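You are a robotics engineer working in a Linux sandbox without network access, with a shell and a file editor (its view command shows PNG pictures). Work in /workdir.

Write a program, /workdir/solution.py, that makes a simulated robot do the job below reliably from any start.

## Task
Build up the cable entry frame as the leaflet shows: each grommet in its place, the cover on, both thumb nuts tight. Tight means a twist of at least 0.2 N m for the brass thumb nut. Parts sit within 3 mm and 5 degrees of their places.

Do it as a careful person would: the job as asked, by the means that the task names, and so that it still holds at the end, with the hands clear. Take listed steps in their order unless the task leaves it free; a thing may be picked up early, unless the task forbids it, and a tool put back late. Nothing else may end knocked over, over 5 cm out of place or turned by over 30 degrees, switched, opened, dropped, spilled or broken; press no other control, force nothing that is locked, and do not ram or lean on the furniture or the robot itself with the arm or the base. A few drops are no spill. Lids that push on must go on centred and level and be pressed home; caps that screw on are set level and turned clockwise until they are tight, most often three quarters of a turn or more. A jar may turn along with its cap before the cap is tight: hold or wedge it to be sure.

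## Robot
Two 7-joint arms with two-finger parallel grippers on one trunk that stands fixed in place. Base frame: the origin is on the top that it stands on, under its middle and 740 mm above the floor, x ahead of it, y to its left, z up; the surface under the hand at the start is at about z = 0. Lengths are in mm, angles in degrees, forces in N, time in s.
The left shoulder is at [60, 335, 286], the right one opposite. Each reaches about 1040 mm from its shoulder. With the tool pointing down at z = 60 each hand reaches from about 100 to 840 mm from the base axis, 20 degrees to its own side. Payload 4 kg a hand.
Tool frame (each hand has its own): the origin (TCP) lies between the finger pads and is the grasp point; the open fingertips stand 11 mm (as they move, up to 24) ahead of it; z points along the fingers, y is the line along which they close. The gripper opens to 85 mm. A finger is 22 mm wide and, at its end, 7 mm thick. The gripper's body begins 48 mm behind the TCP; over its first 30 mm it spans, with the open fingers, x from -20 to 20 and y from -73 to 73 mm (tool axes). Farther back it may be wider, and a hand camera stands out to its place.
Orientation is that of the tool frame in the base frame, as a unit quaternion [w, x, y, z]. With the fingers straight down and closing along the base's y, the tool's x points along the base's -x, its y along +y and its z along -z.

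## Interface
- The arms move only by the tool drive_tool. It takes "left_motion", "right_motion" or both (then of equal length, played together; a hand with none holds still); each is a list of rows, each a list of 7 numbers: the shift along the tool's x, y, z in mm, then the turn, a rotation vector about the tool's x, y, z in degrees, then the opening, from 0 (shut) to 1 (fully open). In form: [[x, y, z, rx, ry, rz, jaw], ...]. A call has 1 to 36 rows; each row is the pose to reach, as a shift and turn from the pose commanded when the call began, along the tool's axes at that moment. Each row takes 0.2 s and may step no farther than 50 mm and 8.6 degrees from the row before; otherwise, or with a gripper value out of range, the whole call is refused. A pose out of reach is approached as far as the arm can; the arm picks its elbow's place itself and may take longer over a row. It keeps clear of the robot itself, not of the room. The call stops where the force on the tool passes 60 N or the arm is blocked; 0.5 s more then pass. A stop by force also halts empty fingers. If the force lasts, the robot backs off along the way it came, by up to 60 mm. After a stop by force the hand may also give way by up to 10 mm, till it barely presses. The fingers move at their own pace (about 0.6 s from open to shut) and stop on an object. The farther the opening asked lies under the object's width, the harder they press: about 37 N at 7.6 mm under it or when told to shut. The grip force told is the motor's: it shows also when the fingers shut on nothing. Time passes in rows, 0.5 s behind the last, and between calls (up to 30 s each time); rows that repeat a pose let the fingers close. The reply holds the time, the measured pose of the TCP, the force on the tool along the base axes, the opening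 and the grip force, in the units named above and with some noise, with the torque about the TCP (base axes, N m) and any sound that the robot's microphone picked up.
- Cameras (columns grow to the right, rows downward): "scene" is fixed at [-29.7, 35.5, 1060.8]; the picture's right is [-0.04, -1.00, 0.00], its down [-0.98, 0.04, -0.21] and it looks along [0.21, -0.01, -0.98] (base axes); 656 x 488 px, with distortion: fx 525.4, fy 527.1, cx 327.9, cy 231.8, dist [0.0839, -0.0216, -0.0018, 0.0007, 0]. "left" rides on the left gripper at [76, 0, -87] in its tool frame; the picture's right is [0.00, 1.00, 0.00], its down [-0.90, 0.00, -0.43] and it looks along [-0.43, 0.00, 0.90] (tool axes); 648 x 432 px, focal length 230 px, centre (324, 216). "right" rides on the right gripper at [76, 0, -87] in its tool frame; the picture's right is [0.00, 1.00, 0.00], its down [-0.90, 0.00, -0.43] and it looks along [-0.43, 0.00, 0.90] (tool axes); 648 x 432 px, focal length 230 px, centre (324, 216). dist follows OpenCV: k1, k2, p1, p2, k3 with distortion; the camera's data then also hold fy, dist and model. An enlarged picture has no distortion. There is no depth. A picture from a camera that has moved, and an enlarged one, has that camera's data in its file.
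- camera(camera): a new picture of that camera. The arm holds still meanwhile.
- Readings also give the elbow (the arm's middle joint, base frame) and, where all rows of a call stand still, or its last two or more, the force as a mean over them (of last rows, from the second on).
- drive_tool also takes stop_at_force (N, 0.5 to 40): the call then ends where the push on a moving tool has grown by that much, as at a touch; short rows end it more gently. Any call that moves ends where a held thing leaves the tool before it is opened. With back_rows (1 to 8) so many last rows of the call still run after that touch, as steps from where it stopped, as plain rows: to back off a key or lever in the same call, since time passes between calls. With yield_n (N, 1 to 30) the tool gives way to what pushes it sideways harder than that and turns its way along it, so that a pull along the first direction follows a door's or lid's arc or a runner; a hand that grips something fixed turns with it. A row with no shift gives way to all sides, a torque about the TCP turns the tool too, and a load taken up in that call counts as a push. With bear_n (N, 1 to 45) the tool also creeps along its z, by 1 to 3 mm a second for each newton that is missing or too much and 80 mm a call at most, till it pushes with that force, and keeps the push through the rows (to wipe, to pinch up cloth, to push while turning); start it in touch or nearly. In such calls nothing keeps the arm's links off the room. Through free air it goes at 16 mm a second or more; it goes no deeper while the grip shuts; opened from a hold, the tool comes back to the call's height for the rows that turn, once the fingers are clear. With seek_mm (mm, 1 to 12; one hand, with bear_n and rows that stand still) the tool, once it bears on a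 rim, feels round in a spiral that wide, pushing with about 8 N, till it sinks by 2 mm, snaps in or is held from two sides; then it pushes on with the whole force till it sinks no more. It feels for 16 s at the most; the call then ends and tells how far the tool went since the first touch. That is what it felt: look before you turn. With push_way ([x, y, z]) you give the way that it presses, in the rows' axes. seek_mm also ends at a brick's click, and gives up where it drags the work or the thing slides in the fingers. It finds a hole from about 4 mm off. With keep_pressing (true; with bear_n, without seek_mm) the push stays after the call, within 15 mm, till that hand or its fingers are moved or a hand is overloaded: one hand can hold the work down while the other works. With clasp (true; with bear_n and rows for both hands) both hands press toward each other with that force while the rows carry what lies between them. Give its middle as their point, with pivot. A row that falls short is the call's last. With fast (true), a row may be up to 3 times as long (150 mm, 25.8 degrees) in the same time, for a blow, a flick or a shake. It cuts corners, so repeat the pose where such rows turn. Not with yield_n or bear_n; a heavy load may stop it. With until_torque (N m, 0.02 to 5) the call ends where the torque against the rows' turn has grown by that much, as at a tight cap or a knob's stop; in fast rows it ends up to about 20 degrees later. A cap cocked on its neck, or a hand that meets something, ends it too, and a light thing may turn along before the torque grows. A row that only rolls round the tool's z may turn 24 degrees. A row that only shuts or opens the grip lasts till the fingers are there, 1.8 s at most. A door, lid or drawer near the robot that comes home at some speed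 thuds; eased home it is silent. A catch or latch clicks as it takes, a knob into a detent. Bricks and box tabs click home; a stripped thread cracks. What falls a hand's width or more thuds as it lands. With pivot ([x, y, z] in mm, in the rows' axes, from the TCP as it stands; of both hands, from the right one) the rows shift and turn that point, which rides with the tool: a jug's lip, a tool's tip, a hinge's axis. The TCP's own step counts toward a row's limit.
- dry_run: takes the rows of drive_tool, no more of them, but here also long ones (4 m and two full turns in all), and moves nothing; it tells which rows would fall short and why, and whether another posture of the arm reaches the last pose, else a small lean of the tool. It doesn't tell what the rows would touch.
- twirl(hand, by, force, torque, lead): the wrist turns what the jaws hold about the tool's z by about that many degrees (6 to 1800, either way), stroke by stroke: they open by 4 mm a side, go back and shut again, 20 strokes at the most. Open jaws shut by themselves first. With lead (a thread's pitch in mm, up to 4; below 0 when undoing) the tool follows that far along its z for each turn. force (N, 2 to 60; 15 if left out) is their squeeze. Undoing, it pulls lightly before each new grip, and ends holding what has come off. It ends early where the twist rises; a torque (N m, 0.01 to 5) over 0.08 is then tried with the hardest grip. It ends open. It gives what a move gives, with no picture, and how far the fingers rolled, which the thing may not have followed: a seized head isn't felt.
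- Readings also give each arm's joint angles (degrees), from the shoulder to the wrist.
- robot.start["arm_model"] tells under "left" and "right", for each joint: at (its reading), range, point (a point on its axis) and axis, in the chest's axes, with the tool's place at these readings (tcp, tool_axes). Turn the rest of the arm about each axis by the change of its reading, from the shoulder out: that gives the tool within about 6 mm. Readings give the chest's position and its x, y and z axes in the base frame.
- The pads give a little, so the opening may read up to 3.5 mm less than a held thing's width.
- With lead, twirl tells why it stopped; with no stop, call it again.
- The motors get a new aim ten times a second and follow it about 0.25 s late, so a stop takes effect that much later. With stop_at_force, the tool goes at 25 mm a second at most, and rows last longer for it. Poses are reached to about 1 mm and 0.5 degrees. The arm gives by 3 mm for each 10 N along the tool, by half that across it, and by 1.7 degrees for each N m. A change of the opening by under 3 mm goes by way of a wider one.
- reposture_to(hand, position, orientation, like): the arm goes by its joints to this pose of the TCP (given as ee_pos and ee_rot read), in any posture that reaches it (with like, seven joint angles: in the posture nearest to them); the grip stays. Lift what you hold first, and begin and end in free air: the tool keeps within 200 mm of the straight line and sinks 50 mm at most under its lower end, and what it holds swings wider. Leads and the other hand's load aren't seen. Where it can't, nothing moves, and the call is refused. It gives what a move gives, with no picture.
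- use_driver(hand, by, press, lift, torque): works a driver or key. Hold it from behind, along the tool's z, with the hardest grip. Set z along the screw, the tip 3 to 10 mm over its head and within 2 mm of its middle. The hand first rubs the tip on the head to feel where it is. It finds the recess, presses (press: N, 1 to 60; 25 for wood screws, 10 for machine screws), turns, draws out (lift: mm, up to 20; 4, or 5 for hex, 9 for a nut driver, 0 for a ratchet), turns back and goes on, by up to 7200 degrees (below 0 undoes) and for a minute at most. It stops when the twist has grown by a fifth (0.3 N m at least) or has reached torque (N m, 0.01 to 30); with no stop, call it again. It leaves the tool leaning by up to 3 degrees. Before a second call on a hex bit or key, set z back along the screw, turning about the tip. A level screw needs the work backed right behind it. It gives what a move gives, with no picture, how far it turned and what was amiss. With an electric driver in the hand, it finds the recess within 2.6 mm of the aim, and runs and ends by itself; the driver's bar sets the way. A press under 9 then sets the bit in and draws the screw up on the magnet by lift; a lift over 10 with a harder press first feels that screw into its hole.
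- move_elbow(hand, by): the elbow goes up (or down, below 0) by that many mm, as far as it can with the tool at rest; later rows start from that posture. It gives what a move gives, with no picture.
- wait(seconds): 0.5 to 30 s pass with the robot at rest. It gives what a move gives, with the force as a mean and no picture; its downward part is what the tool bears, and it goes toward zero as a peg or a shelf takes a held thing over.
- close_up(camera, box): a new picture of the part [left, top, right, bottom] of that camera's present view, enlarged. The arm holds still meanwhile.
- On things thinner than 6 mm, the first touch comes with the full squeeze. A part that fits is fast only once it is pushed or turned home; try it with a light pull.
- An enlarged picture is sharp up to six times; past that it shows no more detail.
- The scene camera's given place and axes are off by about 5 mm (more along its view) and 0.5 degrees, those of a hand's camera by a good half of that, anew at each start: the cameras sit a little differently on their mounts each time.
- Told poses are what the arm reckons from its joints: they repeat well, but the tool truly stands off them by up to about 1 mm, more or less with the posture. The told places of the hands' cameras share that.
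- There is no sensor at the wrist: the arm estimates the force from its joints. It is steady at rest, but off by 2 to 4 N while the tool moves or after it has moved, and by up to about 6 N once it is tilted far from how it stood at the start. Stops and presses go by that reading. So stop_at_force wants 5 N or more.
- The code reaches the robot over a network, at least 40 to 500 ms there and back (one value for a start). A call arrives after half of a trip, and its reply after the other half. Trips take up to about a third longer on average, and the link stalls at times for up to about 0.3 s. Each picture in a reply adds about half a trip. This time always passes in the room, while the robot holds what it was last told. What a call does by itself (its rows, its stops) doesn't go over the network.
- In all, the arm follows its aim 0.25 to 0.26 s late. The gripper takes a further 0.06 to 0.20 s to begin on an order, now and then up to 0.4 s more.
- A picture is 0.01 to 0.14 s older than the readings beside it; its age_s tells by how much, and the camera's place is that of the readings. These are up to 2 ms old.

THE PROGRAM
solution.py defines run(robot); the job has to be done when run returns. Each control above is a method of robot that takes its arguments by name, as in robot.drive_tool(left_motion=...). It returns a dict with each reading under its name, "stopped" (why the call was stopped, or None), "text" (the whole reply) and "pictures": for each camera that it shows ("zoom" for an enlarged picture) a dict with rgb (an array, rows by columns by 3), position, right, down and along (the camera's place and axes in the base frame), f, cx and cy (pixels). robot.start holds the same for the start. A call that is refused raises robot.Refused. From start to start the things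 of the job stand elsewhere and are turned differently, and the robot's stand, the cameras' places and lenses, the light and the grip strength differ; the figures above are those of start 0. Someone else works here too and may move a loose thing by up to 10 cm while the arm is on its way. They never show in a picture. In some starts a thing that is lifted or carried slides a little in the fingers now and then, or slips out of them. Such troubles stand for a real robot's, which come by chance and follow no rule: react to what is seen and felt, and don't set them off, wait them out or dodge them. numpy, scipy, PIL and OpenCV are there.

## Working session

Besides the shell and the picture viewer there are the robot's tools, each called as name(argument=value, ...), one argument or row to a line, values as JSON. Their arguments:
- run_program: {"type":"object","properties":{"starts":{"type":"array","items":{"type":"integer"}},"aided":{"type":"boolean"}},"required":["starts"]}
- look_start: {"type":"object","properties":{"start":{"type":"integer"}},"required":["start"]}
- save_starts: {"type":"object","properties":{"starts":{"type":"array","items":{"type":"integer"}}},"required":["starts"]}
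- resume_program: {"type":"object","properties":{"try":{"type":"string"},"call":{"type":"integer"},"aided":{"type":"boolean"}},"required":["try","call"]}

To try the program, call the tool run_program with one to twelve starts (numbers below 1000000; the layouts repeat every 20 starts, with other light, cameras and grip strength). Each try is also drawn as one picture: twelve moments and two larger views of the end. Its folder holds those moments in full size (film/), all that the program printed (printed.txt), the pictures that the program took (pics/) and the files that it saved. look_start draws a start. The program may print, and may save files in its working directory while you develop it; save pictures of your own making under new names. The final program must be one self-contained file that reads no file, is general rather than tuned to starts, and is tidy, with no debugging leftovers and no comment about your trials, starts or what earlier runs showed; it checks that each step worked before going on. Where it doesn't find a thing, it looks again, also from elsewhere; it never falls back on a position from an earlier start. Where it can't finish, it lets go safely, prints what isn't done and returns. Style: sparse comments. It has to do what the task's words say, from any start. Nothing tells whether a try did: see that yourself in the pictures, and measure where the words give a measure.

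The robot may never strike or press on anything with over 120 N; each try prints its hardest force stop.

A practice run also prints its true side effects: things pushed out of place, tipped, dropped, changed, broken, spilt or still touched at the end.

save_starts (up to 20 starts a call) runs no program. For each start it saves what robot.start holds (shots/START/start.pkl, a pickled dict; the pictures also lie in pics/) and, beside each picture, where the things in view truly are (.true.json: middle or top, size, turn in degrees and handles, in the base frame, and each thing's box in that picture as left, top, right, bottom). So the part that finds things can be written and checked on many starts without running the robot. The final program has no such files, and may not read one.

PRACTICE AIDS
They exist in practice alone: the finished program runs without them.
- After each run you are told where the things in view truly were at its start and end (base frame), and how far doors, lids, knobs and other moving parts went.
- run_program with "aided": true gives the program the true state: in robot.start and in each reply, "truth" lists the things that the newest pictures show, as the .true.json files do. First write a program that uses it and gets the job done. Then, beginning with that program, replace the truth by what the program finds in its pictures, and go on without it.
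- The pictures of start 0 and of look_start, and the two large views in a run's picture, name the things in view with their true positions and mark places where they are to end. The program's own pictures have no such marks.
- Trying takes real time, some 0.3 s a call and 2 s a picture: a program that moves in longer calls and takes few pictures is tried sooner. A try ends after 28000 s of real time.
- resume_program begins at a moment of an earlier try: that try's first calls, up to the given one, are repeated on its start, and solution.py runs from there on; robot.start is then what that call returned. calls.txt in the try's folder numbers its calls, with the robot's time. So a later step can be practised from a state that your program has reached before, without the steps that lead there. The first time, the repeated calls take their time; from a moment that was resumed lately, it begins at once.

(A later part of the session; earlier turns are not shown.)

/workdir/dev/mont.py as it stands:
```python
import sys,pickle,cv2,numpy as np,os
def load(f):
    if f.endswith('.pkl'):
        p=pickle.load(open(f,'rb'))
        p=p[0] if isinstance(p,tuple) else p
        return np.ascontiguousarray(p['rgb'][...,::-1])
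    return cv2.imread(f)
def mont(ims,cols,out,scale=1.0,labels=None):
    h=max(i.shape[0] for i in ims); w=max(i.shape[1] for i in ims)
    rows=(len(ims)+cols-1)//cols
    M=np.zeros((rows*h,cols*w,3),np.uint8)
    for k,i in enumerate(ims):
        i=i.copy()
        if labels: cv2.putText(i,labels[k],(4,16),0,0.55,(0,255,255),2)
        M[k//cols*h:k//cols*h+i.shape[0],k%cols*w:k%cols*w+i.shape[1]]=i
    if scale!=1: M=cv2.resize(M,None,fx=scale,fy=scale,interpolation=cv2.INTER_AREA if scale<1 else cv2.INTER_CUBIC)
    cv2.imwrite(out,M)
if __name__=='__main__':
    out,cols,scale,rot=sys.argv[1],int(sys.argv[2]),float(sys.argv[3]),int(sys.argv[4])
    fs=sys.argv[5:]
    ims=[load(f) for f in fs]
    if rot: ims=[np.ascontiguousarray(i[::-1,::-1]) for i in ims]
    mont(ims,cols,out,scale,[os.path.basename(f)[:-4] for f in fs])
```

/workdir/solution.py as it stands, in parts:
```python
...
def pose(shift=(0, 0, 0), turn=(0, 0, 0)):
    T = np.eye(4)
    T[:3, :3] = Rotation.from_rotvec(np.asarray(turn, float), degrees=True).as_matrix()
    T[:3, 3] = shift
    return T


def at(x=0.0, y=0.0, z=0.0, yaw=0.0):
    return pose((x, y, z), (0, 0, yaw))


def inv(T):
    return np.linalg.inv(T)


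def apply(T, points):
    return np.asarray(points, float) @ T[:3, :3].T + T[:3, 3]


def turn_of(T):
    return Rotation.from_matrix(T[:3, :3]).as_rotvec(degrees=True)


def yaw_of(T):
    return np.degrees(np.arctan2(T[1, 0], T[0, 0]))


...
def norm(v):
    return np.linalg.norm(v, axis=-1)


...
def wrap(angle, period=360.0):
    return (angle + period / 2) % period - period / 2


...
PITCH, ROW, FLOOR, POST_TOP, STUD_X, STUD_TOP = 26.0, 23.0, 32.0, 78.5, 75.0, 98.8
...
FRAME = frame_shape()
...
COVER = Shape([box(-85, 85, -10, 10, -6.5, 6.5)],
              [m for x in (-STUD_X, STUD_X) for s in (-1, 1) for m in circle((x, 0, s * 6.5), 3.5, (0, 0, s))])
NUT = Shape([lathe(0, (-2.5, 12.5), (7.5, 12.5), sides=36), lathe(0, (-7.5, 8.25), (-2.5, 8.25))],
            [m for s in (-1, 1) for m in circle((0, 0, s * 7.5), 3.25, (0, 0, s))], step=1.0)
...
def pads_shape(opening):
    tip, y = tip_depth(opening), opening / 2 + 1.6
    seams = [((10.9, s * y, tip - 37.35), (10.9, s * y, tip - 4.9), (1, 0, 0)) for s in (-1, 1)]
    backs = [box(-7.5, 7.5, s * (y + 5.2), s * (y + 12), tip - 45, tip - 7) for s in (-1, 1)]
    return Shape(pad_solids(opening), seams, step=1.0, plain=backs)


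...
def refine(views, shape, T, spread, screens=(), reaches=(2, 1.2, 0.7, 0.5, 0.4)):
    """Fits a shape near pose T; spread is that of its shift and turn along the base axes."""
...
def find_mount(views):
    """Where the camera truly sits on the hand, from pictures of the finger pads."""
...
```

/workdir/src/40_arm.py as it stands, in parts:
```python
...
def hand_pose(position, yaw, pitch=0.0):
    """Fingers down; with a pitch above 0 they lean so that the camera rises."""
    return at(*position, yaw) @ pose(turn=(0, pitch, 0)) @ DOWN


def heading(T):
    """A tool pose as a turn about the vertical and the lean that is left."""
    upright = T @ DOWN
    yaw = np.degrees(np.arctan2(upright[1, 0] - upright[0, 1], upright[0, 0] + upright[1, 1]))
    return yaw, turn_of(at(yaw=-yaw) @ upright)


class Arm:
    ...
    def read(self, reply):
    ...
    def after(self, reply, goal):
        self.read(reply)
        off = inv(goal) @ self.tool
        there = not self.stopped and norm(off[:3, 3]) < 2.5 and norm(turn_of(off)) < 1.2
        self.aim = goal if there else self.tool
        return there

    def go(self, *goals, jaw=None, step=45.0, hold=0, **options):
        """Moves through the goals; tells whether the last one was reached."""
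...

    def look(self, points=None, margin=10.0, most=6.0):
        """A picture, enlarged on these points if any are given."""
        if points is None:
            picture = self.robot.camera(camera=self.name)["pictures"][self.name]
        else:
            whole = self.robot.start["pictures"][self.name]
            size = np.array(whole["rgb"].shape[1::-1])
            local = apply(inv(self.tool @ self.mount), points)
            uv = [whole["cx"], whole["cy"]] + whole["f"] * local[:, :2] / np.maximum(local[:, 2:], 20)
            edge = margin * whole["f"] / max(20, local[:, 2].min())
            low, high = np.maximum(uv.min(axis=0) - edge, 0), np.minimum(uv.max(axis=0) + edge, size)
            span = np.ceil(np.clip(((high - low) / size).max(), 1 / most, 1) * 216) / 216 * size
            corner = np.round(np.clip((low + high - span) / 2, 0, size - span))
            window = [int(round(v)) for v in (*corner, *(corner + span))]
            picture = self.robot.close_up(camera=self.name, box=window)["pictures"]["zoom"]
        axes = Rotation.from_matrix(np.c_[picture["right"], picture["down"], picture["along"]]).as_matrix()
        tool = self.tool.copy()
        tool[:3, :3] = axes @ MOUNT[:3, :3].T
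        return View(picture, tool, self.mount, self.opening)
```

View /workdir/runs/006_start0/film.png

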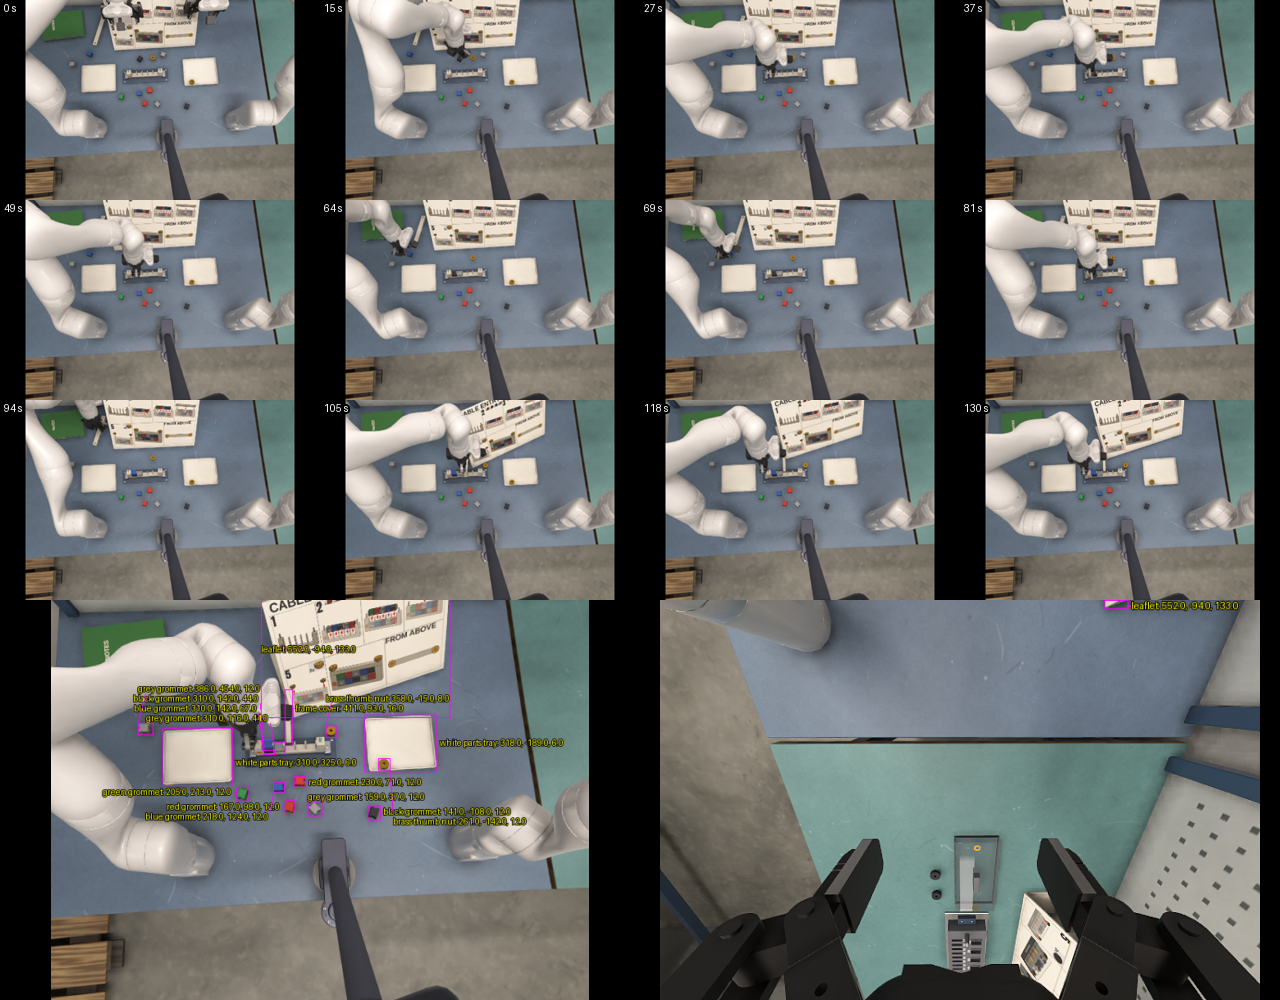

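```bash
cd /workdir && python3 dev/mont.py tmp/a.png 2 1.2 1 runs/003_start0/leaf.pkl runs/003_start0/leafz.pkl runs/003_start0/leaf5.pkl runs/003_start0/leaf4.pkl
```

```text
(no output)
```

View /workdir/tmp/a.png

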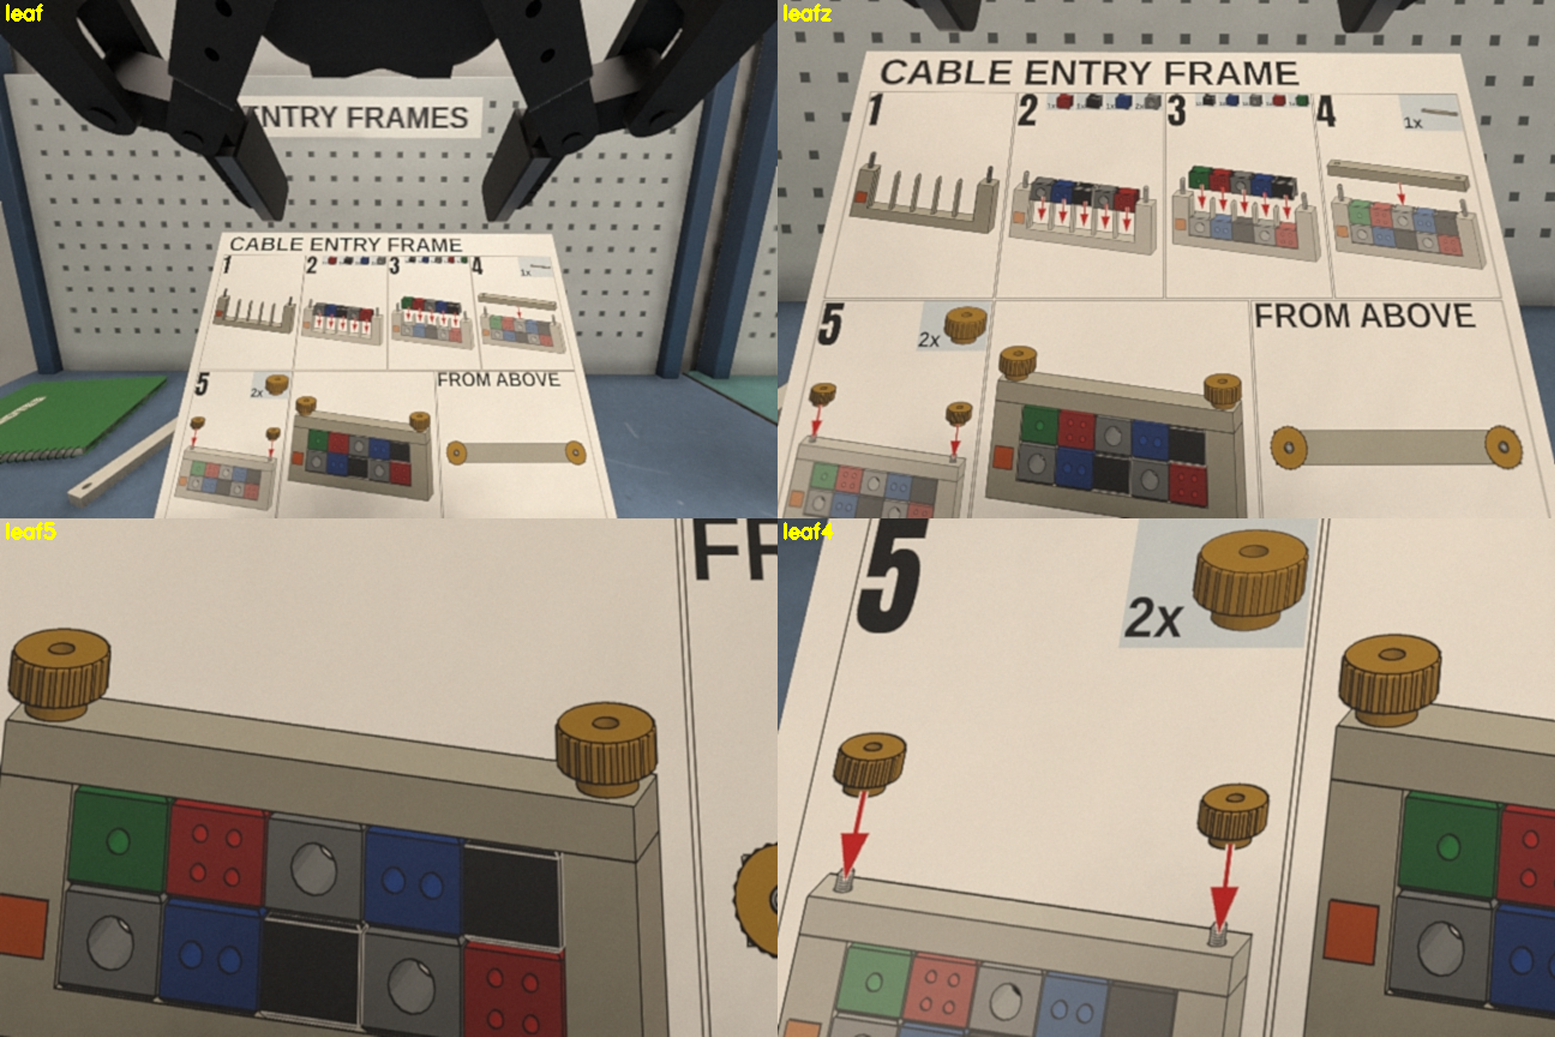

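```bash
cd /workdir && cut -c1-175 runs/006_start0/printed.txt | head -75
```

```text
mount 0.8857431926959847
hover left t 15.1 p [400.5 114.3  78.5] err [0.5 0.3 0. ] yaw 146.2 [ 0.11  0.03 -0.  ] F [ 1.  -0.3  1.3] T [0.   0.05 0.01] open 33.6 grip 0.1 q [29.0, 31.9, -4.3, 112.7, 3.
part [400.02 114.15  11.73] -33.952090709908234 0.9801293692831597
down left t 18.2 p [400.1 114.3  33.7] err [ 0.08  0.15 -0.03] yaw 146.2 [ 0.14 -0.08 -0.  ] F [ 0.9 -0.7  2.5] T [0.07 0.19 0.16] open 33.6 grip 0.1 q [29.6, 37.5, -3.6, 114.
shut left t 20.0 p [400.1 114.3  33.7] err [ 0.08  0.15 -0.03] yaw 146.2 [ 0.14 -0.08 -0.  ] F [ 0.7 -0.9  2.5] T [0.08 0.18 0.16] open 19.9 grip 18.0 q [29.6, 37.5, -3.6, 114
up left t 21.2 p [400.4 114.5  74.1] err [0.38 0.35 0.37] yaw 146.2 [ 0.14 -0.08 -0.  ] F [-0.4 -1.2  0.4] T [ 0.08 -0.05 -0.06] open 19.9 grip 17.4 q [28.9, 32.4, -4.3, 113.0
black_up held [-0.03 -0.02 21.68] was [ 0.04  0.11 21.97] [-0.03 -0.06 -0.01] 0.9880339822350265
above left t 25.1 p [309.9 142.4 125.5] err [-0.15  0.44  0.32] yaw 90.2 [-0.16  0.   -0.  ] F [0.7 0.  0.2] T [-0.11  0.16  0.03] open 19.9 grip 18.4 q [21.7, 18.6, -18.6, 12
black_above held [-0.3   0.01 22.23] was [-0.03 -0.02 21.68] [-0.04  0.18 -0.07] 0.9613436893478275
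frame [310.12  89.73   0.19] -90.03344073886983 0.9538408444682526
aligned left t 26.6 p [309.9 141.3 125.4] err [-0.25 -0.12 -0.53] yaw 90.2 [ 0. -0.  0.] F [0.6 0.2 0.9] T [-0.07  0.18 -0.04] open 19.9 grip 17.7 q [21.8, 18.7, -18.6, 125.5,
z 44.2 rel 44.17 left t 28.2 p [310.4 141.  110.1] err [ 0.25 -0.42 -0.08] yaw 90.2 [-0.16  0.   -0.  ] F [-0.1 -0.1  1.7] T [ 0.02 -0.02  0.09] open 19.9 grip 18.0 q [22.7, 2
z 28.5 rel 28.47 left t 29.9 p [309.8 141.3  94.4] err [-0.35 -0.12 -0.03] yaw 90.2 [-0.16  0.   -0.  ] F [ 0.8 -1.3  2.2] T [0.29 0.08 0.05] open 19.9 grip 17.8 q [23.8, 23.0
z 12.8 rel 12.27 left t 31.7 p [310.1 141.5  78.2] err [-0.05  0.08 -0.48] yaw 90.2 [ 0. -0.  0.] F [ 0.8 -1.1  1.1] T [0.17 0.11 0.03] open 19.9 grip 17.9 q [25.0, 25.4, -15.
z -3.0 rel -0.33 left t 33.3 p [310.7 141.4  65.6] err [0. 0. 0.] yaw 90.2 [ 0. -0.  0.] F [-0.9  1.1 10.4] T [-0.02  0.09  0.1 ] open 19.9 grip 18.3 q [26.1, 27.4, -13.9, 129
ce: [0.2, -0.8, 0.1]
right_mean force: [0.36, -0.72, 0.24]
right_torque: [0.04, 0.07, -0.1]
right_opening: 85.0
right_grasp_force: 0.1
right_joint angles: [-44.4, -0.1, -5.5, 102.5, -0.1, 77.5, 128.9]
right_elbow: [54.9, -333.1, 707.1]
left joints allow a turn about the tool's z of: [190.0, -300.0]

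open left t 35.4 p [310.5 141.5  65.6] err [-0.2  0.1  0. ] yaw 90.2 [ 0. -0.  0.] F [ 0.8 -0.1  1.4] T [-0.04  0.14  0.01] open 28.0 grip 0.0 q [26.0, 27.4, -14.0, 129.5, 15.
away left t 36.8 p [309.5 141.5 142.8] err [0. 0. 0.] yaw 89.7 [ 0.08  0.08 -0.  ] F [ 0.6 -0.7  0.2] T [0.03 0.1  0.11] open 28.0 grip 0.1 q [19.9, 16.5, -20.5, 124.1, 8.6, 4
seated [0.05 0.33 0.18] 0.9539624574211746
hover left t 40.1 p [416.6  -5.4  78.8] err [0.6 0.6 0.3] yaw 65.3 [ 0.16  0.03 -0.  ] F [0.3 0.8 0.6] T [-0.1   0.11  0.08] open 33.9 grip 0.1 q [29.3, 42.0, -22.1, 94.8, 20.
part [416.3   -6.4   11.96] -114.87376807481216 0.8930917962770779
down left t 43.1 p [417.5  -6.   34.5] err [1.2  0.4  0.54] yaw 65.3 [ 0.16  0.03 -0.  ] F [ 1.3 -1.1  0. ] T [ 0.21  0.13 -0.03] open 33.9 grip 0.1 q [30.5, 46.3, -20.2, 96.2
shut left t 45.0 p [417.5  -5.9  34.5] err [1.2  0.5  0.54] yaw 65.3 [ 0.16  0.03 -0.  ] F [ 2.  -1.3  0.1] T [ 0.3   0.29 -0.08] open 19.9 grip 18.0 q [30.5, 46.3, -20.2, 96.
up left t 46.2 p [417.1  -6.2  74.5] err [0.8  0.2  0.54] yaw 65.3 [ 0.16  0.03 -0.  ] F [ 0.3 -0.2  0.4] T [0.12 0.07 0.09] open 19.9 grip 18.3 q [29.3, 42.5, -22.1, 94.8, 20
grey_up held [ 1.11  0.12 21.68] was [ 0.95  0.82 22.54] [ 0.38 -0.22 -0.56] 0.5565912668727245
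above left t 49.3 p [310.9 116.8 125.9] err [ 0.45 -0.13  0.54] yaw 89.6 [ 0.   -0.16  0.  ] F [ 0.8 -0.3  0.8] T [-0.06  0.11 -0.09] open 19.9 grip 18.0 q [23.5, 20.7, -21.1,
grey_above held [ 1.47  0.08 22.12] was [ 1.11  0.12 21.68] [0.25 0.35 0.01] 0.5987469101731867
frame [310.09  89.78   0.34] -90.03490904641546 0.9360435946914007
aligned left t 50.7 p [310.9 116.8 125.9] err [ 0.7  -0.44 -0.07] yaw 89.6 [ 0.08 -0.08  0.  ] F [1.  0.  0.6] T [-0.06  0.13 -0.09] open 19.9 grip 17.9 q [23.5, 20.7, -21.1, 
z 44.2 rel 45.03 left t 52.4 p [310.4 116.5 111. ] err [ 0.2  -0.74  0.78] yaw 89.7 [-0.    0.16 -0.  ] F [ 1.1 -3.5  2.9] T [ 0.03 -0.02  0.13] open 19.9 grip 18.3 q [24.3, 2
z 28.5 rel 28.93 left t 54.1 p [310.6 116.6  94.9] err [ 0.4  -0.64  0.43] yaw 89.7 [-0.    0.16 -0.  ] F [ 0.6 -2.9  1.8] T [-0.04  0.06  0.1 ] open 19.9 grip 18.1 q [25.3, 2
z 12.8 rel 13.33 left t 55.7 p [310.8 116.4  79.3] err [ 0.6  -0.84  0.58] yaw 89.7 [0.08 0.24 0.  ] F [ 0.9 -4.   1.7] T [-0.13  0.11 -0.02] open 19.9 grip 18.3 q [26.5, 26.9
z -3.0 rel 2.83 left t 57.2 p [310.6 116.5  68.8] err [0. 0. 0.] yaw 89.5 [-0.    0.32  0.  ] F [ 0.4 -0.9  1.8] T [0.   0.07 0.19] open 19.9 grip 17.7 q [27.2, 28.3, -16.8, 1
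001, 0.707, 0.707, 0.001]
right_force: [-1.9, -1.3, 0.1]
right_torque: [0.13, -0.38, -0.05]
right_opening: 85.0
right_grasp_force: 0.0
right_joint angles: [-44.3, -0.1, -5.5, 102.4, -0.1, 77.5, 128.9]
right_elbow: [54.9, -333.1, 707.1]
left joints allow a turn about the tool's z of: [200.0, -300.0]

open left t 59.1 p [310.6 116.5  68.8] err [0. 0. 0.] yaw 89.5 [-0.    0.32  0.  ] F [ 1.  -0.4  1.1] T [0.03 0.12 0.19] open 28.0 grip 0.1 q [27.2, 28.3, -16.8, 126.7, 17.2, 
away left t 60.5 p [310.5 117.  146.1] err [ 0.3  -0.24  0.13] yaw 89.5 [ 0.08 -0.08 -0.  ] F [ 0.3 -0.8  1. ] T [ 0.12 -0.01 -0.01] open 28.0 grip 0.0 q [21.7, 18.3, -23.0, 1
seated [0.25 0.47 0.75] 0.8356636827783596
hover left t 64.2 p [437.8 370.5  79. ] err [-0.2 -0.5  0.5] yaw 68.8 [ 0.03 -0.16 -0.  ] F [0.3 0.2 1.2] T [-0.02  0.12 -0.01] open 33.9 grip 0.0 q [-17.6, 30.8, -15.6, 116.8
part [438.44 370.38  11.88] -111.57355053267514 0.8973113256811175
down left t 67.2 p [438.2 370.7  34.6] err [-0.24  0.32  0.72] yaw 68.2 [ 0.09 -0.06 -0.  ] F [ 0.  -0.8  1.8] T [0.09 0.09 0.11] open 33.9 grip 0.0 q [-15.5, 36.6, -12.8, 118
shut left t 69.2 p [438.2 370.7  34.7] err [-0.24  0.32  0.82] yaw 68.2 [ 0.09 -0.06 -0.  ] F [-0.3 -1.   1.9] T [0.14 0.01 0.07] open 19.9 grip 17.6 q [-15.5, 36.6, -12.8, 11
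up left t 70.4 p [438.5 370.4  74.3] err [0.06 0.02 0.42] yaw 68.2 [ 0.03 -0.16 -0.  ] F [ 0.9 -1.1  1.5] T [ 0.08  0.27 -0.08] open 19.9 grip 18.4 q [-16.6, 31.4, -14.2, 116.
blue_up held [ 0.2  -0.01 22.56] was [ 0.24 -0.37 22.82] [-0.15  0.27  0.63] 0.982726466977638
above left t 73.9 p [309.9 141.8 126.3] err [-0.18 -0.05 -0.11] yaw 90.4 [0. 0. 0.] F [ 0.3 -0.7  1.4] T [ 0.14  0.13 -0.01] open 19.9 grip 17.7 q [18.7, 19.0, -22.5, 125.4, 1
blue_above held [ 0.2  -0.   22.69] was [ 0.2  -0.01 22.56] [-0.    0.32 -0.01] 0.9782023530014156
frame [310.33  89.41   0.36] -90.06592714340708 0.6003880968138642
aligned left t 75.4 p [310.6 142.1 126.3] err [ 0.23  0.52 -0.27] yaw 90.5 [ 0. -0.  0.] F [ 0.  -0.7  0.8] T [ 0.09 -0.07  0.03] open 19.9 grip 18.2 q [18.6, 19.1, -22.5, 125
z 27.0 rel 27.23 left t 76.8 p [310.5 141.4 116.8] err [ 0.13 -0.18  0.23] yaw 90.5 [ 0. -0.  0.] F [ 0.6 -0.4  1.1] T [0.08 0.09 0.02] open 19.9 grip 17.7 q [19.4, 20.4, -21.
z 17.0 rel 16.83 left t 78.3 p [310.4 141.3 106.4] err [ 0.03 -0.28 -0.17] yaw 90.4 [0. 0. 0.] F [ 1.2 -0.7  1.4] T [0.07 0.2  0.  ] open 19.9 grip 17.4 q [20.2, 21.8, -21.0, 
z 7.0 rel 7.03 left t 79.7 p [310.4 141.4  96.6] err [ 0.03 -0.18  0.03] yaw 90.5 [ 0. -0.  0.] F [ 0.2 -0.8  2.6] T [0.04 0.01 0.05] open 19.9 grip 18.1 q [21.0, 23.3, -20.2,
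z -3.0 rel -0.07 left t 81.0 p [310.7 141.2  89.5] err [0. 0. 0.] yaw 90.4 [-0.   -0.16  0.  ] F [0.7 0.2 2. ] T [0.07 0.14 0.01] open 19.9 grip 18.3 q [21.6, 24.2, -19.5, 127
001, 0.707, 0.707, 0.001]
right_force: [-1.0, -1.2, 1.1]
right_torque: [0.17, -0.29, -0.08]
right_opening: 85.0
right_grasp_force: 0.1
right_joint angles: [-44.3, -0.1, -5.5, 102.4, -0.1, 77.5, 128.9]
right_elbow: [54.9, -333.1, 707.1]
left joints allow a turn about the tool's z of: [200.0, -300.0]
```

```bash
cd /workdir && python3 - <<'E'
s=open('src/40_arm.py').read()
s=s.replace("""        self.aim = goal if there else self.tool
        return there
""","""        self.aim = goal @ pose(0.4 * off[:3, 3], 0.4 * turn_of(off)) if there else self.tool
        return there
""")
s=s.replace("""    def look(self""","""    def settle(self, goal, within=0.35, **options):
        \"\"\"Moves to a pose and takes out what the joints' friction leaves of the error.\"\"\"
        there = self.go(goal, hold=1, **options)
        for _ in range(4):
            off = inv(goal) @ self.tool
            if not there or (norm(off[:2, 3]) < within and norm(turn_of(off)) < within):
                break
            self.aim = self.tool
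            there = self.go(goal, hold=1, **options)
        return there

    def look(self""")
open('src/40_arm.py','w').write(s)
E
cat > dev/dbg.py <<'E'
import pickle as _pk
def keep(view, name):
    _pk.dump(dict(rgb=view.rgb, f=view.f, cx=view.centre[0]+.5, cy=view.centre[1]+.5, tool=view.tool, mount=view.mount, opening=view.opening), open(f'{name}.pkl', 'wb'))
    return view
np.set_printoptions(precision=2, suppress=True, linewidth=200)
def st(a, tag='', goal=None):
    r = a.reply
    print(tag, 't', r['time_s'], 'p', a.tool[:3, 3], '' if goal is None else 'err %s' % (a.tool[:3, 3]-goal[:3, 3]), 'yaw %.1f' % heading(a.tool)[0], heading(a.tool)[1][:2], 'F', a.force, 'T', a.torque, 'o', a.opening, 'g', r[a.name+'_grasp_force'], 'q7', a.wrist, a.stopped or '', r.get('sound', ''))
E
cat > dev/exp.py <<'E'
def corners(shape, T):
    return apply(T, shape.corners)
def run(robot):
    a, b = Arm(robot, 'left'), Arm(robot, 'right')
    b.go(hand_pose((300, -520, 330), -90))
    a.go(hand_pose((310, 90, 200), 90), hold=2)
    vs = []
    for j in (85, 34):
        a.go(jaw=j, hold=3)
        vs.append(a.look(corners(pads_shape(a.opening), a.tool), 3))
    a.mount, s = find_mount(vs); print('mount', s, a.mount.tolist())
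    F = at(310, 90, 0, -90)
    placed = []
    def pick(shape, T, depth, width, yaw, name, high):
        G = hand_pose(T[:3, 3] + [0, 0, depth], yaw)
        a.go(hand_pose([*a.aim[:2, 3], high], heading(a.aim)[0]), hand_pose([*T[:2, 3], high], yaw), at(z=45) @ G, jaw=width+14, hold=3); st(a, 'hover')
        v = keep(a.look(corners(shape, T), 6), name+'_hover')
        T, s = refine([v], shape, T, (3, 3, .5, .5, .5, 3 if shape is not NUT else .01), [(FRAME, F)]); print('part', T[:3, 3], yaw_of(T), s)
        if shape is not NUT: yaw = yaw + wrap(yaw_of(T)-yaw, 180)
        G = hand_pose(T[:3, 3] + [0, 0, depth], yaw)
        a.go(at(z=25) @ G); a.settle(G, stop_at_force=10); st(a, 'down', G)
        a.go(jaw=width-5, hold=4); st(a, 'shut')
        H = inv(a.tool) @ T
        a.go(at(z=40) @ G, hold=2)
        return inhand(shape, H, name+'_up')[0]
    def inhand(shape, H, name, extra=None):
        pts = corners(shape, a.tool @ H)
        v = keep(a.look(pts if extra is None else np.r_[pts, extra], 5), name)
        T, s = refine([v], shape, v.tool @ H, (2, 2, 2, 2, 2, 2 if shape is not NUT else .01)); H2 = inv(v.tool) @ T
        D = H2 @ inv(H)
        print(name, 'held', H2[:3, 3], 'was', H[:3, 3], turn_of(D), s)
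        return H2, v
    def put(shape, H, local, above, name, zs, high):
        nonlocal F
        if shape is NUT:
            local = local @ at(yaw=90 - heading(F @ local @ inv(H))[0])
        elif abs(wrap(heading(F @ local @ inv(H))[0] - 90)) > 90: local = local @ at(yaw=180)
        G = F @ local @ inv(H)
        a.go(hand_pose([*a.aim[:2, 3], high], heading(a.aim)[0]), hand_pose([*G[:2, 3], high], heading(G)[0]), at(z=above) @ G, hold=3); st(a, 'above')
        H, v = inhand(shape, H, name+'_above', apply(F @ at(local[0, 3]), [(x, y, z) for x in (-25, 25) for y in (-10, 10) for z in (60, 100)]))
        F2, s = refine([v], FRAME, F, (1, 1, .5, .1, .1, .2), [(shape, v.tool @ H)] + placed); print('frame', F2[:3, 3], yaw_of(F2), s)
        F = F2
        T = F @ local
        G = T @ inv(H)
        if shape is NUT: G = hand_pose(G[:3, 3], 90); G[:3, 3] += T[:3, 3] - (G @ H)[:3, 3]
        a.settle(at(z=zs[0]) @ G); st(a, 'aligned', at(z=zs[0]) @ G)
        keep(a.look(corners(shape, T), 15), name+'_near')
        for z in zs[1:]:
            ok = a.go(at(z=z) @ G, stop_at_force=12, hold=2); st(a, 'z %.1f' % z, G)
            if not ok: break
        return G, H
    H = pick(COVER, at(570, 321, 6.5, 163), 21, 20, 163, 'cover', 340)
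    G, H = put(COVER, H, at(0, 0, POST_TOP+6.5), 40, 'cover', [23, 17, 10, 3, -3], 340)
    a.go(jaw=30, hold=3); st(a, 'open')
    a.go(at(z=80) @ G, hold=2); st(a, 'away')
    placed.append((COVER, F @ at(0, 0, POST_TOP+6.5)))
    keep(a.look(corners(FRAME, F), 5), 'cover_in')
    H = pick(NUT, at(403, 47, 7.5), 21, 25, 90, 'nut', 170)
    G, H = put(NUT, H, at(-STUD_X, 0, STUD_TOP+7.5), 30, 'nut', [3, 0, -2, -4, -6, -8, -10], 170)
    keep(a.look(apply(F, [(-90, -15, 80), (-60, 15, 115)]), 10), 'nut_on')
    for k in range(3):
        r = robot.twirl(hand='left', by=720, force=15, torque=0.3, lead=1.0)
        a.after(r, a.aim); st(a, 'twirl', G); print({k: r[k] for k in r if not k.startswith(('left_', 'right_', 'chest', 'text', 'pictures', 'truth'))})
        keep(a.look(apply(F, [(-90, -15, 80), (-60, 15, 115)]), 10), f'twirl{k}')
    print(r['text'])
E
cat src/*.py dev/dbg.py dev/exp.py > solution.py
```

```text
(no output)
```

run_program(
  starts=[0],
)

```text
start 0: the program ran to its end; ended at 73 s after 55 calls; force stops 0; side effects: none; picture: runs/007_start0/film.png
truly, at the start (base frame, mm): grey grommet middle [416.0, -6.0, 12.0], turned -115.0 degrees; blue grommet middle [438.0, 371.0, 12.0], turned -111.0 degrees; black grommet middle [400.0, 114.0, 12.0], turned -34.0 degrees; grey grommet middle [159.0, 37.0, 12.0], turned 43.0 degrees; red grommet middle [230.0, 71.0, 12.0], turned 86.0 degrees; green grommet middle [205.0, 213.0, 12.0], turned -19.0 degrees; red grommet middle [167.0, 98.0, 12.0], turned 165.0 degrees; grey grommet middle [386.0, 454.0, 12.0], turned 87.0 degrees; blue grommet middle [218.0, 124.0, 12.0], turned 89.0 degrees; black grommet middle [141.0, -108.0, 12.0], turned 157.0 degrees; frame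 cover middle [570.0, 321.0, 7.0], turned 163.0 degrees; brass thumb nut middle [403.0, 47.0, 8.0], turned 91.0 degrees; brass thumb nut middle [261.0, -142.0, 12.0], turned -108.0 degrees; leaflet middle [556.0, 36.0, 133.0], turned -89.0 degrees; white parts tray middle [318.0, -189.0, 6.0], turned -90.0 degrees; white parts tray middle [310.0, 325.0, 6.0], turned -90.0 degrees
truly, at the end (base frame, mm): grey grommet middle [447.0, -25.0, 12.0], turned -96.0 degrees; blue grommet middle [438.0, 371.0, 12.0], turned -111.0 degrees; black grommet middle [399.0, 114.0, 12.0], turned -34.0 degrees; grey grommet middle [159.0, 37.0, 12.0], turned 43.0 degrees; red grommet middle [230.0, 71.0, 12.0], turned 86.0 degrees; green grommet middle [205.0, 213.0, 12.0], turned -19.0 degrees; red grommet middle [167.0, 98.0, 12.0], turned 165.0 degrees; grey grommet middle [386.0, 454.0, 12.0], turned 87.0 degrees; blue grommet middle [218.0, 124.0, 12.0], turned 89.0 degrees; black grommet middle [141.0, -108.0, 12.0], turned 157.0 degrees; frame cover middle [416.0, 48.0, 10.0], turned 78.0 degrees; brass thumb nut middle [397.0, 47.0, 8.0], turned 92.0 degrees; brass thumb nut middle [261.0, -142.0, 12.0], turned -108.0 degrees; white parts tray middle [310.0, 325.0, 6.0], turned -90.0 degrees; leaflet middle [556.0, 36.0, 133.0], turned -89.0 degrees; white parts tray middle [318.0, -189.0, 6.0], turned -90.0 degrees
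.1  -0.48] yaw 90.2 [-0.   -0.16] F [ 1.9 -0.7  1.4] T [0.02 0.23 0.11] o 20.3 g 0.0 q7 46.8  
z -2.0 t 60.0 p [311.  164.1 140.2] err [-0.38 -0.   -2.58] yaw 90.2 [-0.   -0.16] F [-0.1 -0.9  1. ] T [ 0.14 -0.03  0.09] o 20.3 g 0.1 q7 46.6  
z -4.0 t 61.2 p [311.4 164.  138.8] err [ 0.02 -0.1  -3.98] yaw 90.2 [-0.   -0.16] F [-0.3 -0.9  1.5] T [ 0.14 -0.1  -0.01] o 20.3 g 0.1 q7 46.4  
z -6.0 t 62.5 p [311.2 164.  137.1] err [-0.18 -0.1  -5.68] yaw 90.2 [-0.   -0.16] F [ 0.6 -0.2  1.3] T [-0.01  0.04  0.03] o 20.3 g 0.1 q7 46.2  
z -8.0 t 63.7 p [311.6 163.8 134.4] err [ 0.22 -0.3  -8.38] yaw 89.7 [-0.    0.32] F [ 1.1 -1.   2. ] T [0.16 0.15 0.1 ] o 20.3 g 0.0 q7 46.8  
z -10.0 t 64.9 p [311.6 163.5 133.4] err [ 0.22 -0.6  -9.38] yaw 89.7 [-0.    0.32] F [0.4 0.  1.1] T [0.06 0.04 0.06] o 20.3 g 0.1 q7 46.7  
twirl t 67.6 p [311.6 163.5 133.4] err [ 0.22 -0.6  -9.38] yaw 89.7 [-0.    0.32] F [ 0.2 -1.   1.8] T [0.2  0.04 0.1 ] o 0.0 g 29.2 q7 46.7 the jaws are shut, and hold nothing 
{'stopped': 'the jaws are shut, and hold nothing', 'time_s': 67.6, 'fingers rolled': 0.0, 'strokes': 0}
twirl t 69.9 p [311.6 163.5 133.4] err [ 0.22 -0.6  -9.38] yaw 89.7 [-0.    0.32] F [ 0.  -1.   1.7] T [0.18 0.05 0.12] o 0.0 g 29.3 q7 46.7 the jaws are shut, and hold nothing 
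{'stopped': 'the jaws are shut, and hold nothing', 'time_s': 69.9, 'fingers rolled': 0.0, 'strokes': 0}
twirl t 72.3 p [311.6 163.5 133.4] err [ 0.22 -0.6  -9.38] yaw 89.7 [-0.    0.32] F [ 0.5 -1.   2.3] T [0.13 0.11 0.1 ] o 0.0 g 29.3 q7 46.7 the jaws are shut, and hold nothing 
{'stopped': 'the jaws are shut, and hold nothing', 'time_s': 72.3, 'fingers rolled': 0.0, 'strokes': 0}
time_s: 72.3
left_ee_pos: [311.6, 163.5, 133.4]
left_ee_rot: [-0.002, -0.705, 0.709, -0.002]
left_force: [0.5, -1.0, 2.3]
left_mean force: [0.25, -0.99, 2.01]
left_torque: [0.13, 0.11, 0.1]
left_opening: 0.0
left_grasp_force: 29.3
left_joint angles: [15.1, 16.6, -21.7, 126.8, 9.6, 37.9, 46.7]
left_elbow: [176.0, 305.1, 689.9]
right_ee_pos: [300.5, -520.1, 329.7]
right_ee_rot: [-0.001, 0.708, 0.707, -0.001]
right_force: [-2.0, -1.8, 0.0]
right_mean force: [-2.49, -1.66, -0.13]
right_torque: [0.16, -0.48, -0.12]
right_opening: 85.0
right_grasp_force: 0.0
right_joint angles: [-44.1, 0.2, -5.6, 102.2, 0.1, 77.7, 128.4]
right_elbow: [57.1, -334.0, 706.8]
chest position: [0.2, 0.1, 285.9]
chest axes: [[1.0, 0.0, 0.0], [0.0, 1.0, 0.0], [0.0, 0.0, 1.0]]
fingers rolled: 0.0
strokes: 0
stopped: the jaws are shut, and hold nothing
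```

```bash
cd /workdir; cut -c1-200 runs/007_start0/printed.txt | head -32
```

```text
mount 0.8894131545854967 [[0.0037761869378309357, -0.9022082177579055, -0.43128421281367824, 72.31531191133551], [0.9999921049122622, 0.003940496868649642, 0.000512442748870626, -1.82070993794322], [0
hover t 17.4 p [569.1 320.7  72.2]  yaw 163.1 [-0.24  0.08] F [ 0.4 -0.2  0.3] T [-0.05  0.06  0.06] o 33.6 g 0.1 q7 18.2  
part [569.95 321.13   6.64] 163.09394123501437 0.9484871932852548
down t 20.2 p [569.8 321.3  27.8] err [-0.15  0.17  0.16] yaw 163.1 [0.34 0.05] F [0.3 0.4 0.7] T [-0.04  0.01  0.09] o 33.6 g 0.0 q7 18.9  
shut t 22.3 p [569.8 321.2  27.9]  yaw 163.1 [0.34 0.05] F [ 0.8 -0.3  1. ] T [ 0.02  0.01 -0.07] o 19.9 g 17.8 q7 18.9  
cover_up held [-0.09  0.01 21.14] was [ 0.14 -0.11 21.26] [ 0.18  0.13 -0.03] 0.9862528633045549
above t 29.4 p [310.1  88.7 202.3]  yaw 89.6 [ 0.89 -0.4 ] F [ 1.5 -0.7  2.5] T [0.14 0.15 0.07] o 14.3 g 0.0 q7 40.0 stopped in row 9 (left hand): the held thing left the tool; the commanded pose is 
cover_above held [-0.67  0.71 23.44] was [-0.09  0.01 21.14] [ 0.2  -2.06  0.18] 0.6743310671817095
frame [310.  90.   0.] -89.99999999999999 0.0
aligned t 31.9 p [311.   89.8 130.9] err [-0.   -0.31 -0.54] yaw 90.2 [0.65 1.78] F [ 0.1 -1.1  1.4] T [0.07 0.22 0.03] o 14.3 g 0.0 q7 38.2  
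z 17.0 t 33.4 p [310.9  90.  125.9] err [-0.1  -0.11 17.46] yaw 90.2 [0.65 1.78] F [0.3 0.5 1.4] T [-0.1   0.08 -0.02] o 14.3 g 0.1 q7 37.9  
z 10.0 t 34.7 p [311.3  89.8 118.4] err [ 0.3  -0.31  9.96] yaw 90.2 [0.65 1.78] F [ 0.4 -0.9  1. ] T [0.04 0.02 0.06] o 14.3 g 0.1 q7 37.4  
z 3.0 t 36.0 p [311.4  89.6 111.2] err [ 0.4  -0.51  2.76] yaw 90.2 [0.65 1.78] F [ 1.4 -0.4  1.8] T [0.06 0.25 0.14] o 14.3 g 0.0 q7 36.9  
z -3.0 t 37.3 p [311.   90.7 105.6] err [-0.    0.59 -2.84] yaw 90.0 [1.13 2.27] F [ 0.5 -0.5  1.2] T [-0.01  0.09  0.13] o 14.3 g 0.1 q7 37.8  
open t 38.9 p [311.   90.6 105.6]  yaw 90.0 [1.13 2.27] F [ 0.1 -0.4  0.9] T [-0.03  0.09  0.18] o 30.4 g 0.0 q7 37.8  
away t 40.4 p [310.9  90.2 188.4]  yaw 90.5 [0.58 2.02] F [-0.1  0.4  1.2] T [ 0.02  0.04 -0.08] o 30.4 g 0.0 q7 41.0  
hover t 43.2 p [403.   47.1  73.4]  yaw 90.0 [ 0. -0.] F [ 1. -1.  0.] T [ 0.19  0.14 -0.07] o 39.5 g 0.1 q7 36.4  
part [402.16  46.43   7.4 ] 1.6126345158602316e-05 0.9385732314172087
down t 45.8 p [403.   46.4  42.5] err [ 0.84 -0.03 14.1 ] yaw 90.0 [-0.16 -0.  ] F [ 0.1 -0.3  1.4] T [0.   0.14 0.09] o 39.5 g 0.2 q7 35.0 stopped in row 1 (left hand): the force on the tool changed 
shut t 47.6 p [402.8  46.   44.1]  yaw 90.0 [-0.32 -0.  ] F [1.2 0.6 3.7] T [-0.04 -0.05  0.04] o 20.3 g 0.6 q7 34.9  
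nut_up held [-0.72  0.87 36.57] was [-0.43  0.85 36.69] [-0.03 -0.1  -0.  ] 0.15123624087810744
above t 51.9 p [310.3 164.1 172.6]  yaw 90.0 [-0.16 -0.  ] F [ 0.3 -1.1  1. ] T [0.01 0.1  0.04] o 20.3 g 0.0 q7 49.4  
nut_above held [-0.94  1.24 36.48] was [-0.72  0.87 36.57] [ 0.08  0.04 -0.  ] 0.042508728014806894
frame [310.12  90.05   0.01] -90.00633305629823 0.8861245558714841
aligned t 57.3 p [311.1 164.1 145.2] err [-0.28 -0.   -0.58] yaw 90.2 [-0.   -0.16] F [ 0.8 -0.4  0.4] T [0.08 0.12 0.13] o 20.3 g 0.0 q7 47.1  
z 0.0 t 58.8 p [311.  164.  142.3] err [-0.38 -0.1  -0.48] yaw 90.2 [-0.   -0.16] F [ 1.9 -0.7  1.4] T [0.02 0.23 0.11] o 20.3 g 0.0 q7 46.8  
z -2.0 t 60.0 p [311.  164.1 140.2] err [-0.38 -0.   -2.58] yaw 90.2 [-0.   -0.16] F [-0.1 -0.9  1. ] T [ 0.14 -0.03  0.09] o 20.3 g 0.1 q7 46.6  
z -4.0 t 61.2 p [311.4 164.  138.8] err [ 0.02 -0.1  -3.98] yaw 90.2 [-0.   -0.16] F [-0.3 -0.9  1.5] T [ 0.14 -0.1  -0.01] o 20.3 g 0.1 q7 46.4  
z -6.0 t 62.5 p [311.2 164.  137.1] err [-0.18 -0.1  -5.68] yaw 90.2 [-0.   -0.16] F [ 0.6 -0.2  1.3] T [-0.01  0.04  0.03] o 20.3 g 0.1 q7 46.2  
z -8.0 t 63.7 p [311.6 163.8 134.4] err [ 0.22 -0.3  -8.38] yaw 89.7 [-0.    0.32] F [ 1.1 -1.   2. ] T [0.16 0.15 0.1 ] o 20.3 g 0.0 q7 46.8  
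z -10.0 t 64.9 p [311.6 163.5 133.4] err [ 0.22 -0.6  -9.38] yaw 89.7 [-0.    0.32] F [0.4 0.  1.1] T [0.06 0.04 0.06] o 20.3 g 0.1 q7 46.7  
twirl t 67.6 p [311.6 163.5 133.4] err [ 0.22 -0.6  -9.38] yaw 89.7 [-0.    0.32] F [ 0.2 -1.   1.8] T [0.2  0.04 0.1 ] o 0.0 g 29.2 q7 46.7 the jaws are shut, and hold nothing 
```

View /workdir/runs/007_start0/film.png

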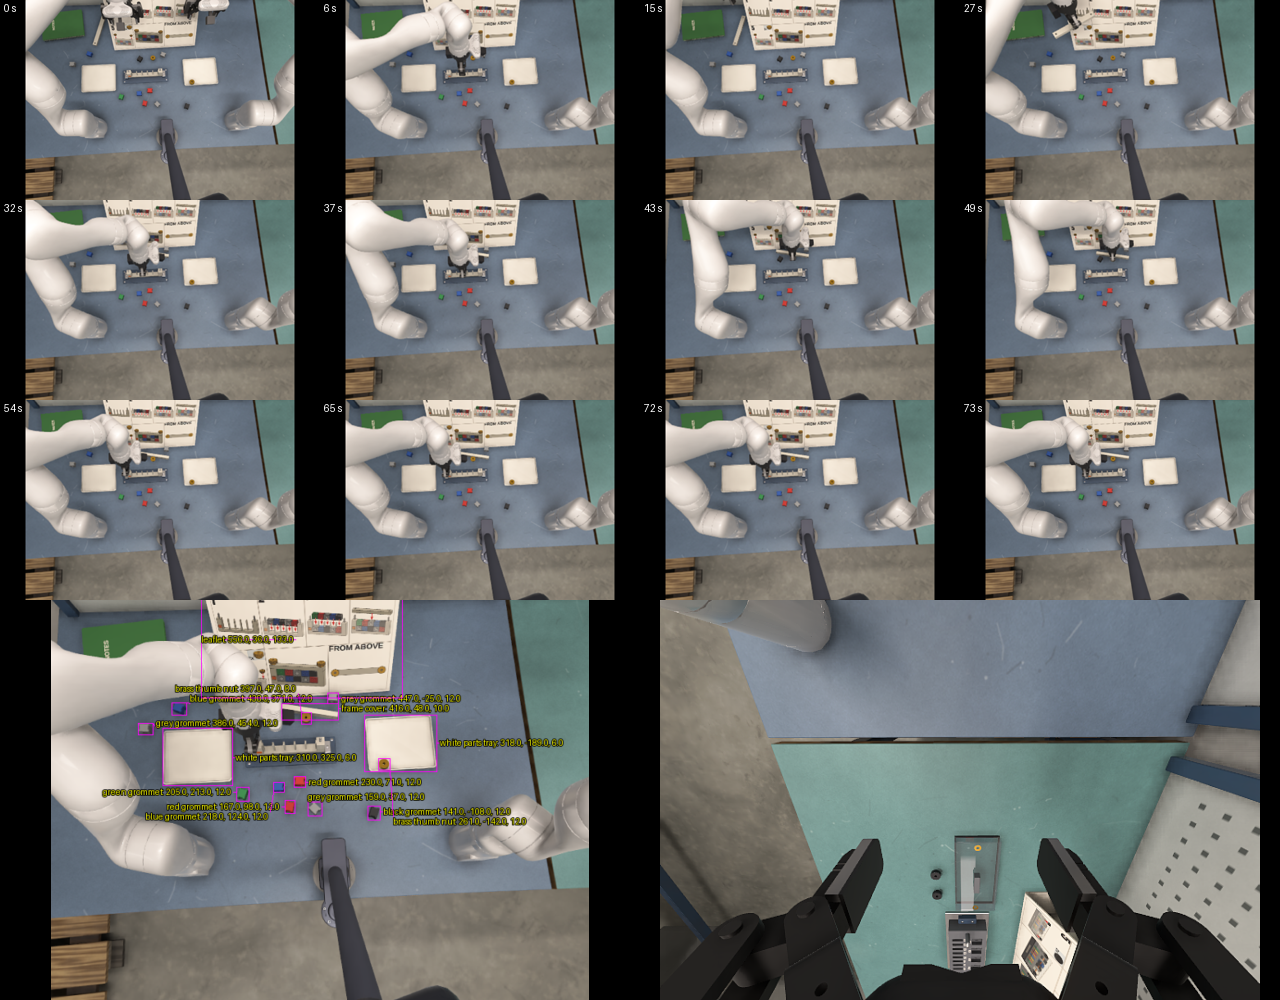

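```bash
cd /workdir && sed -i 's/a.go(jaw=width-5, hold=4)/a.go(jaw=width-9, hold=4)/; s/heading(G)\[0\]), at(z=above) @ G, hold=3)/heading(G)[0]), at(z=above) @ G, hold=3, step=30)/' dev/exp.py && sed -i "s/    print(r\['text'\])//" dev/exp.py && cat src/*.py dev/dbg.py dev/exp.py > solution.py
```

```text
(no output)
```

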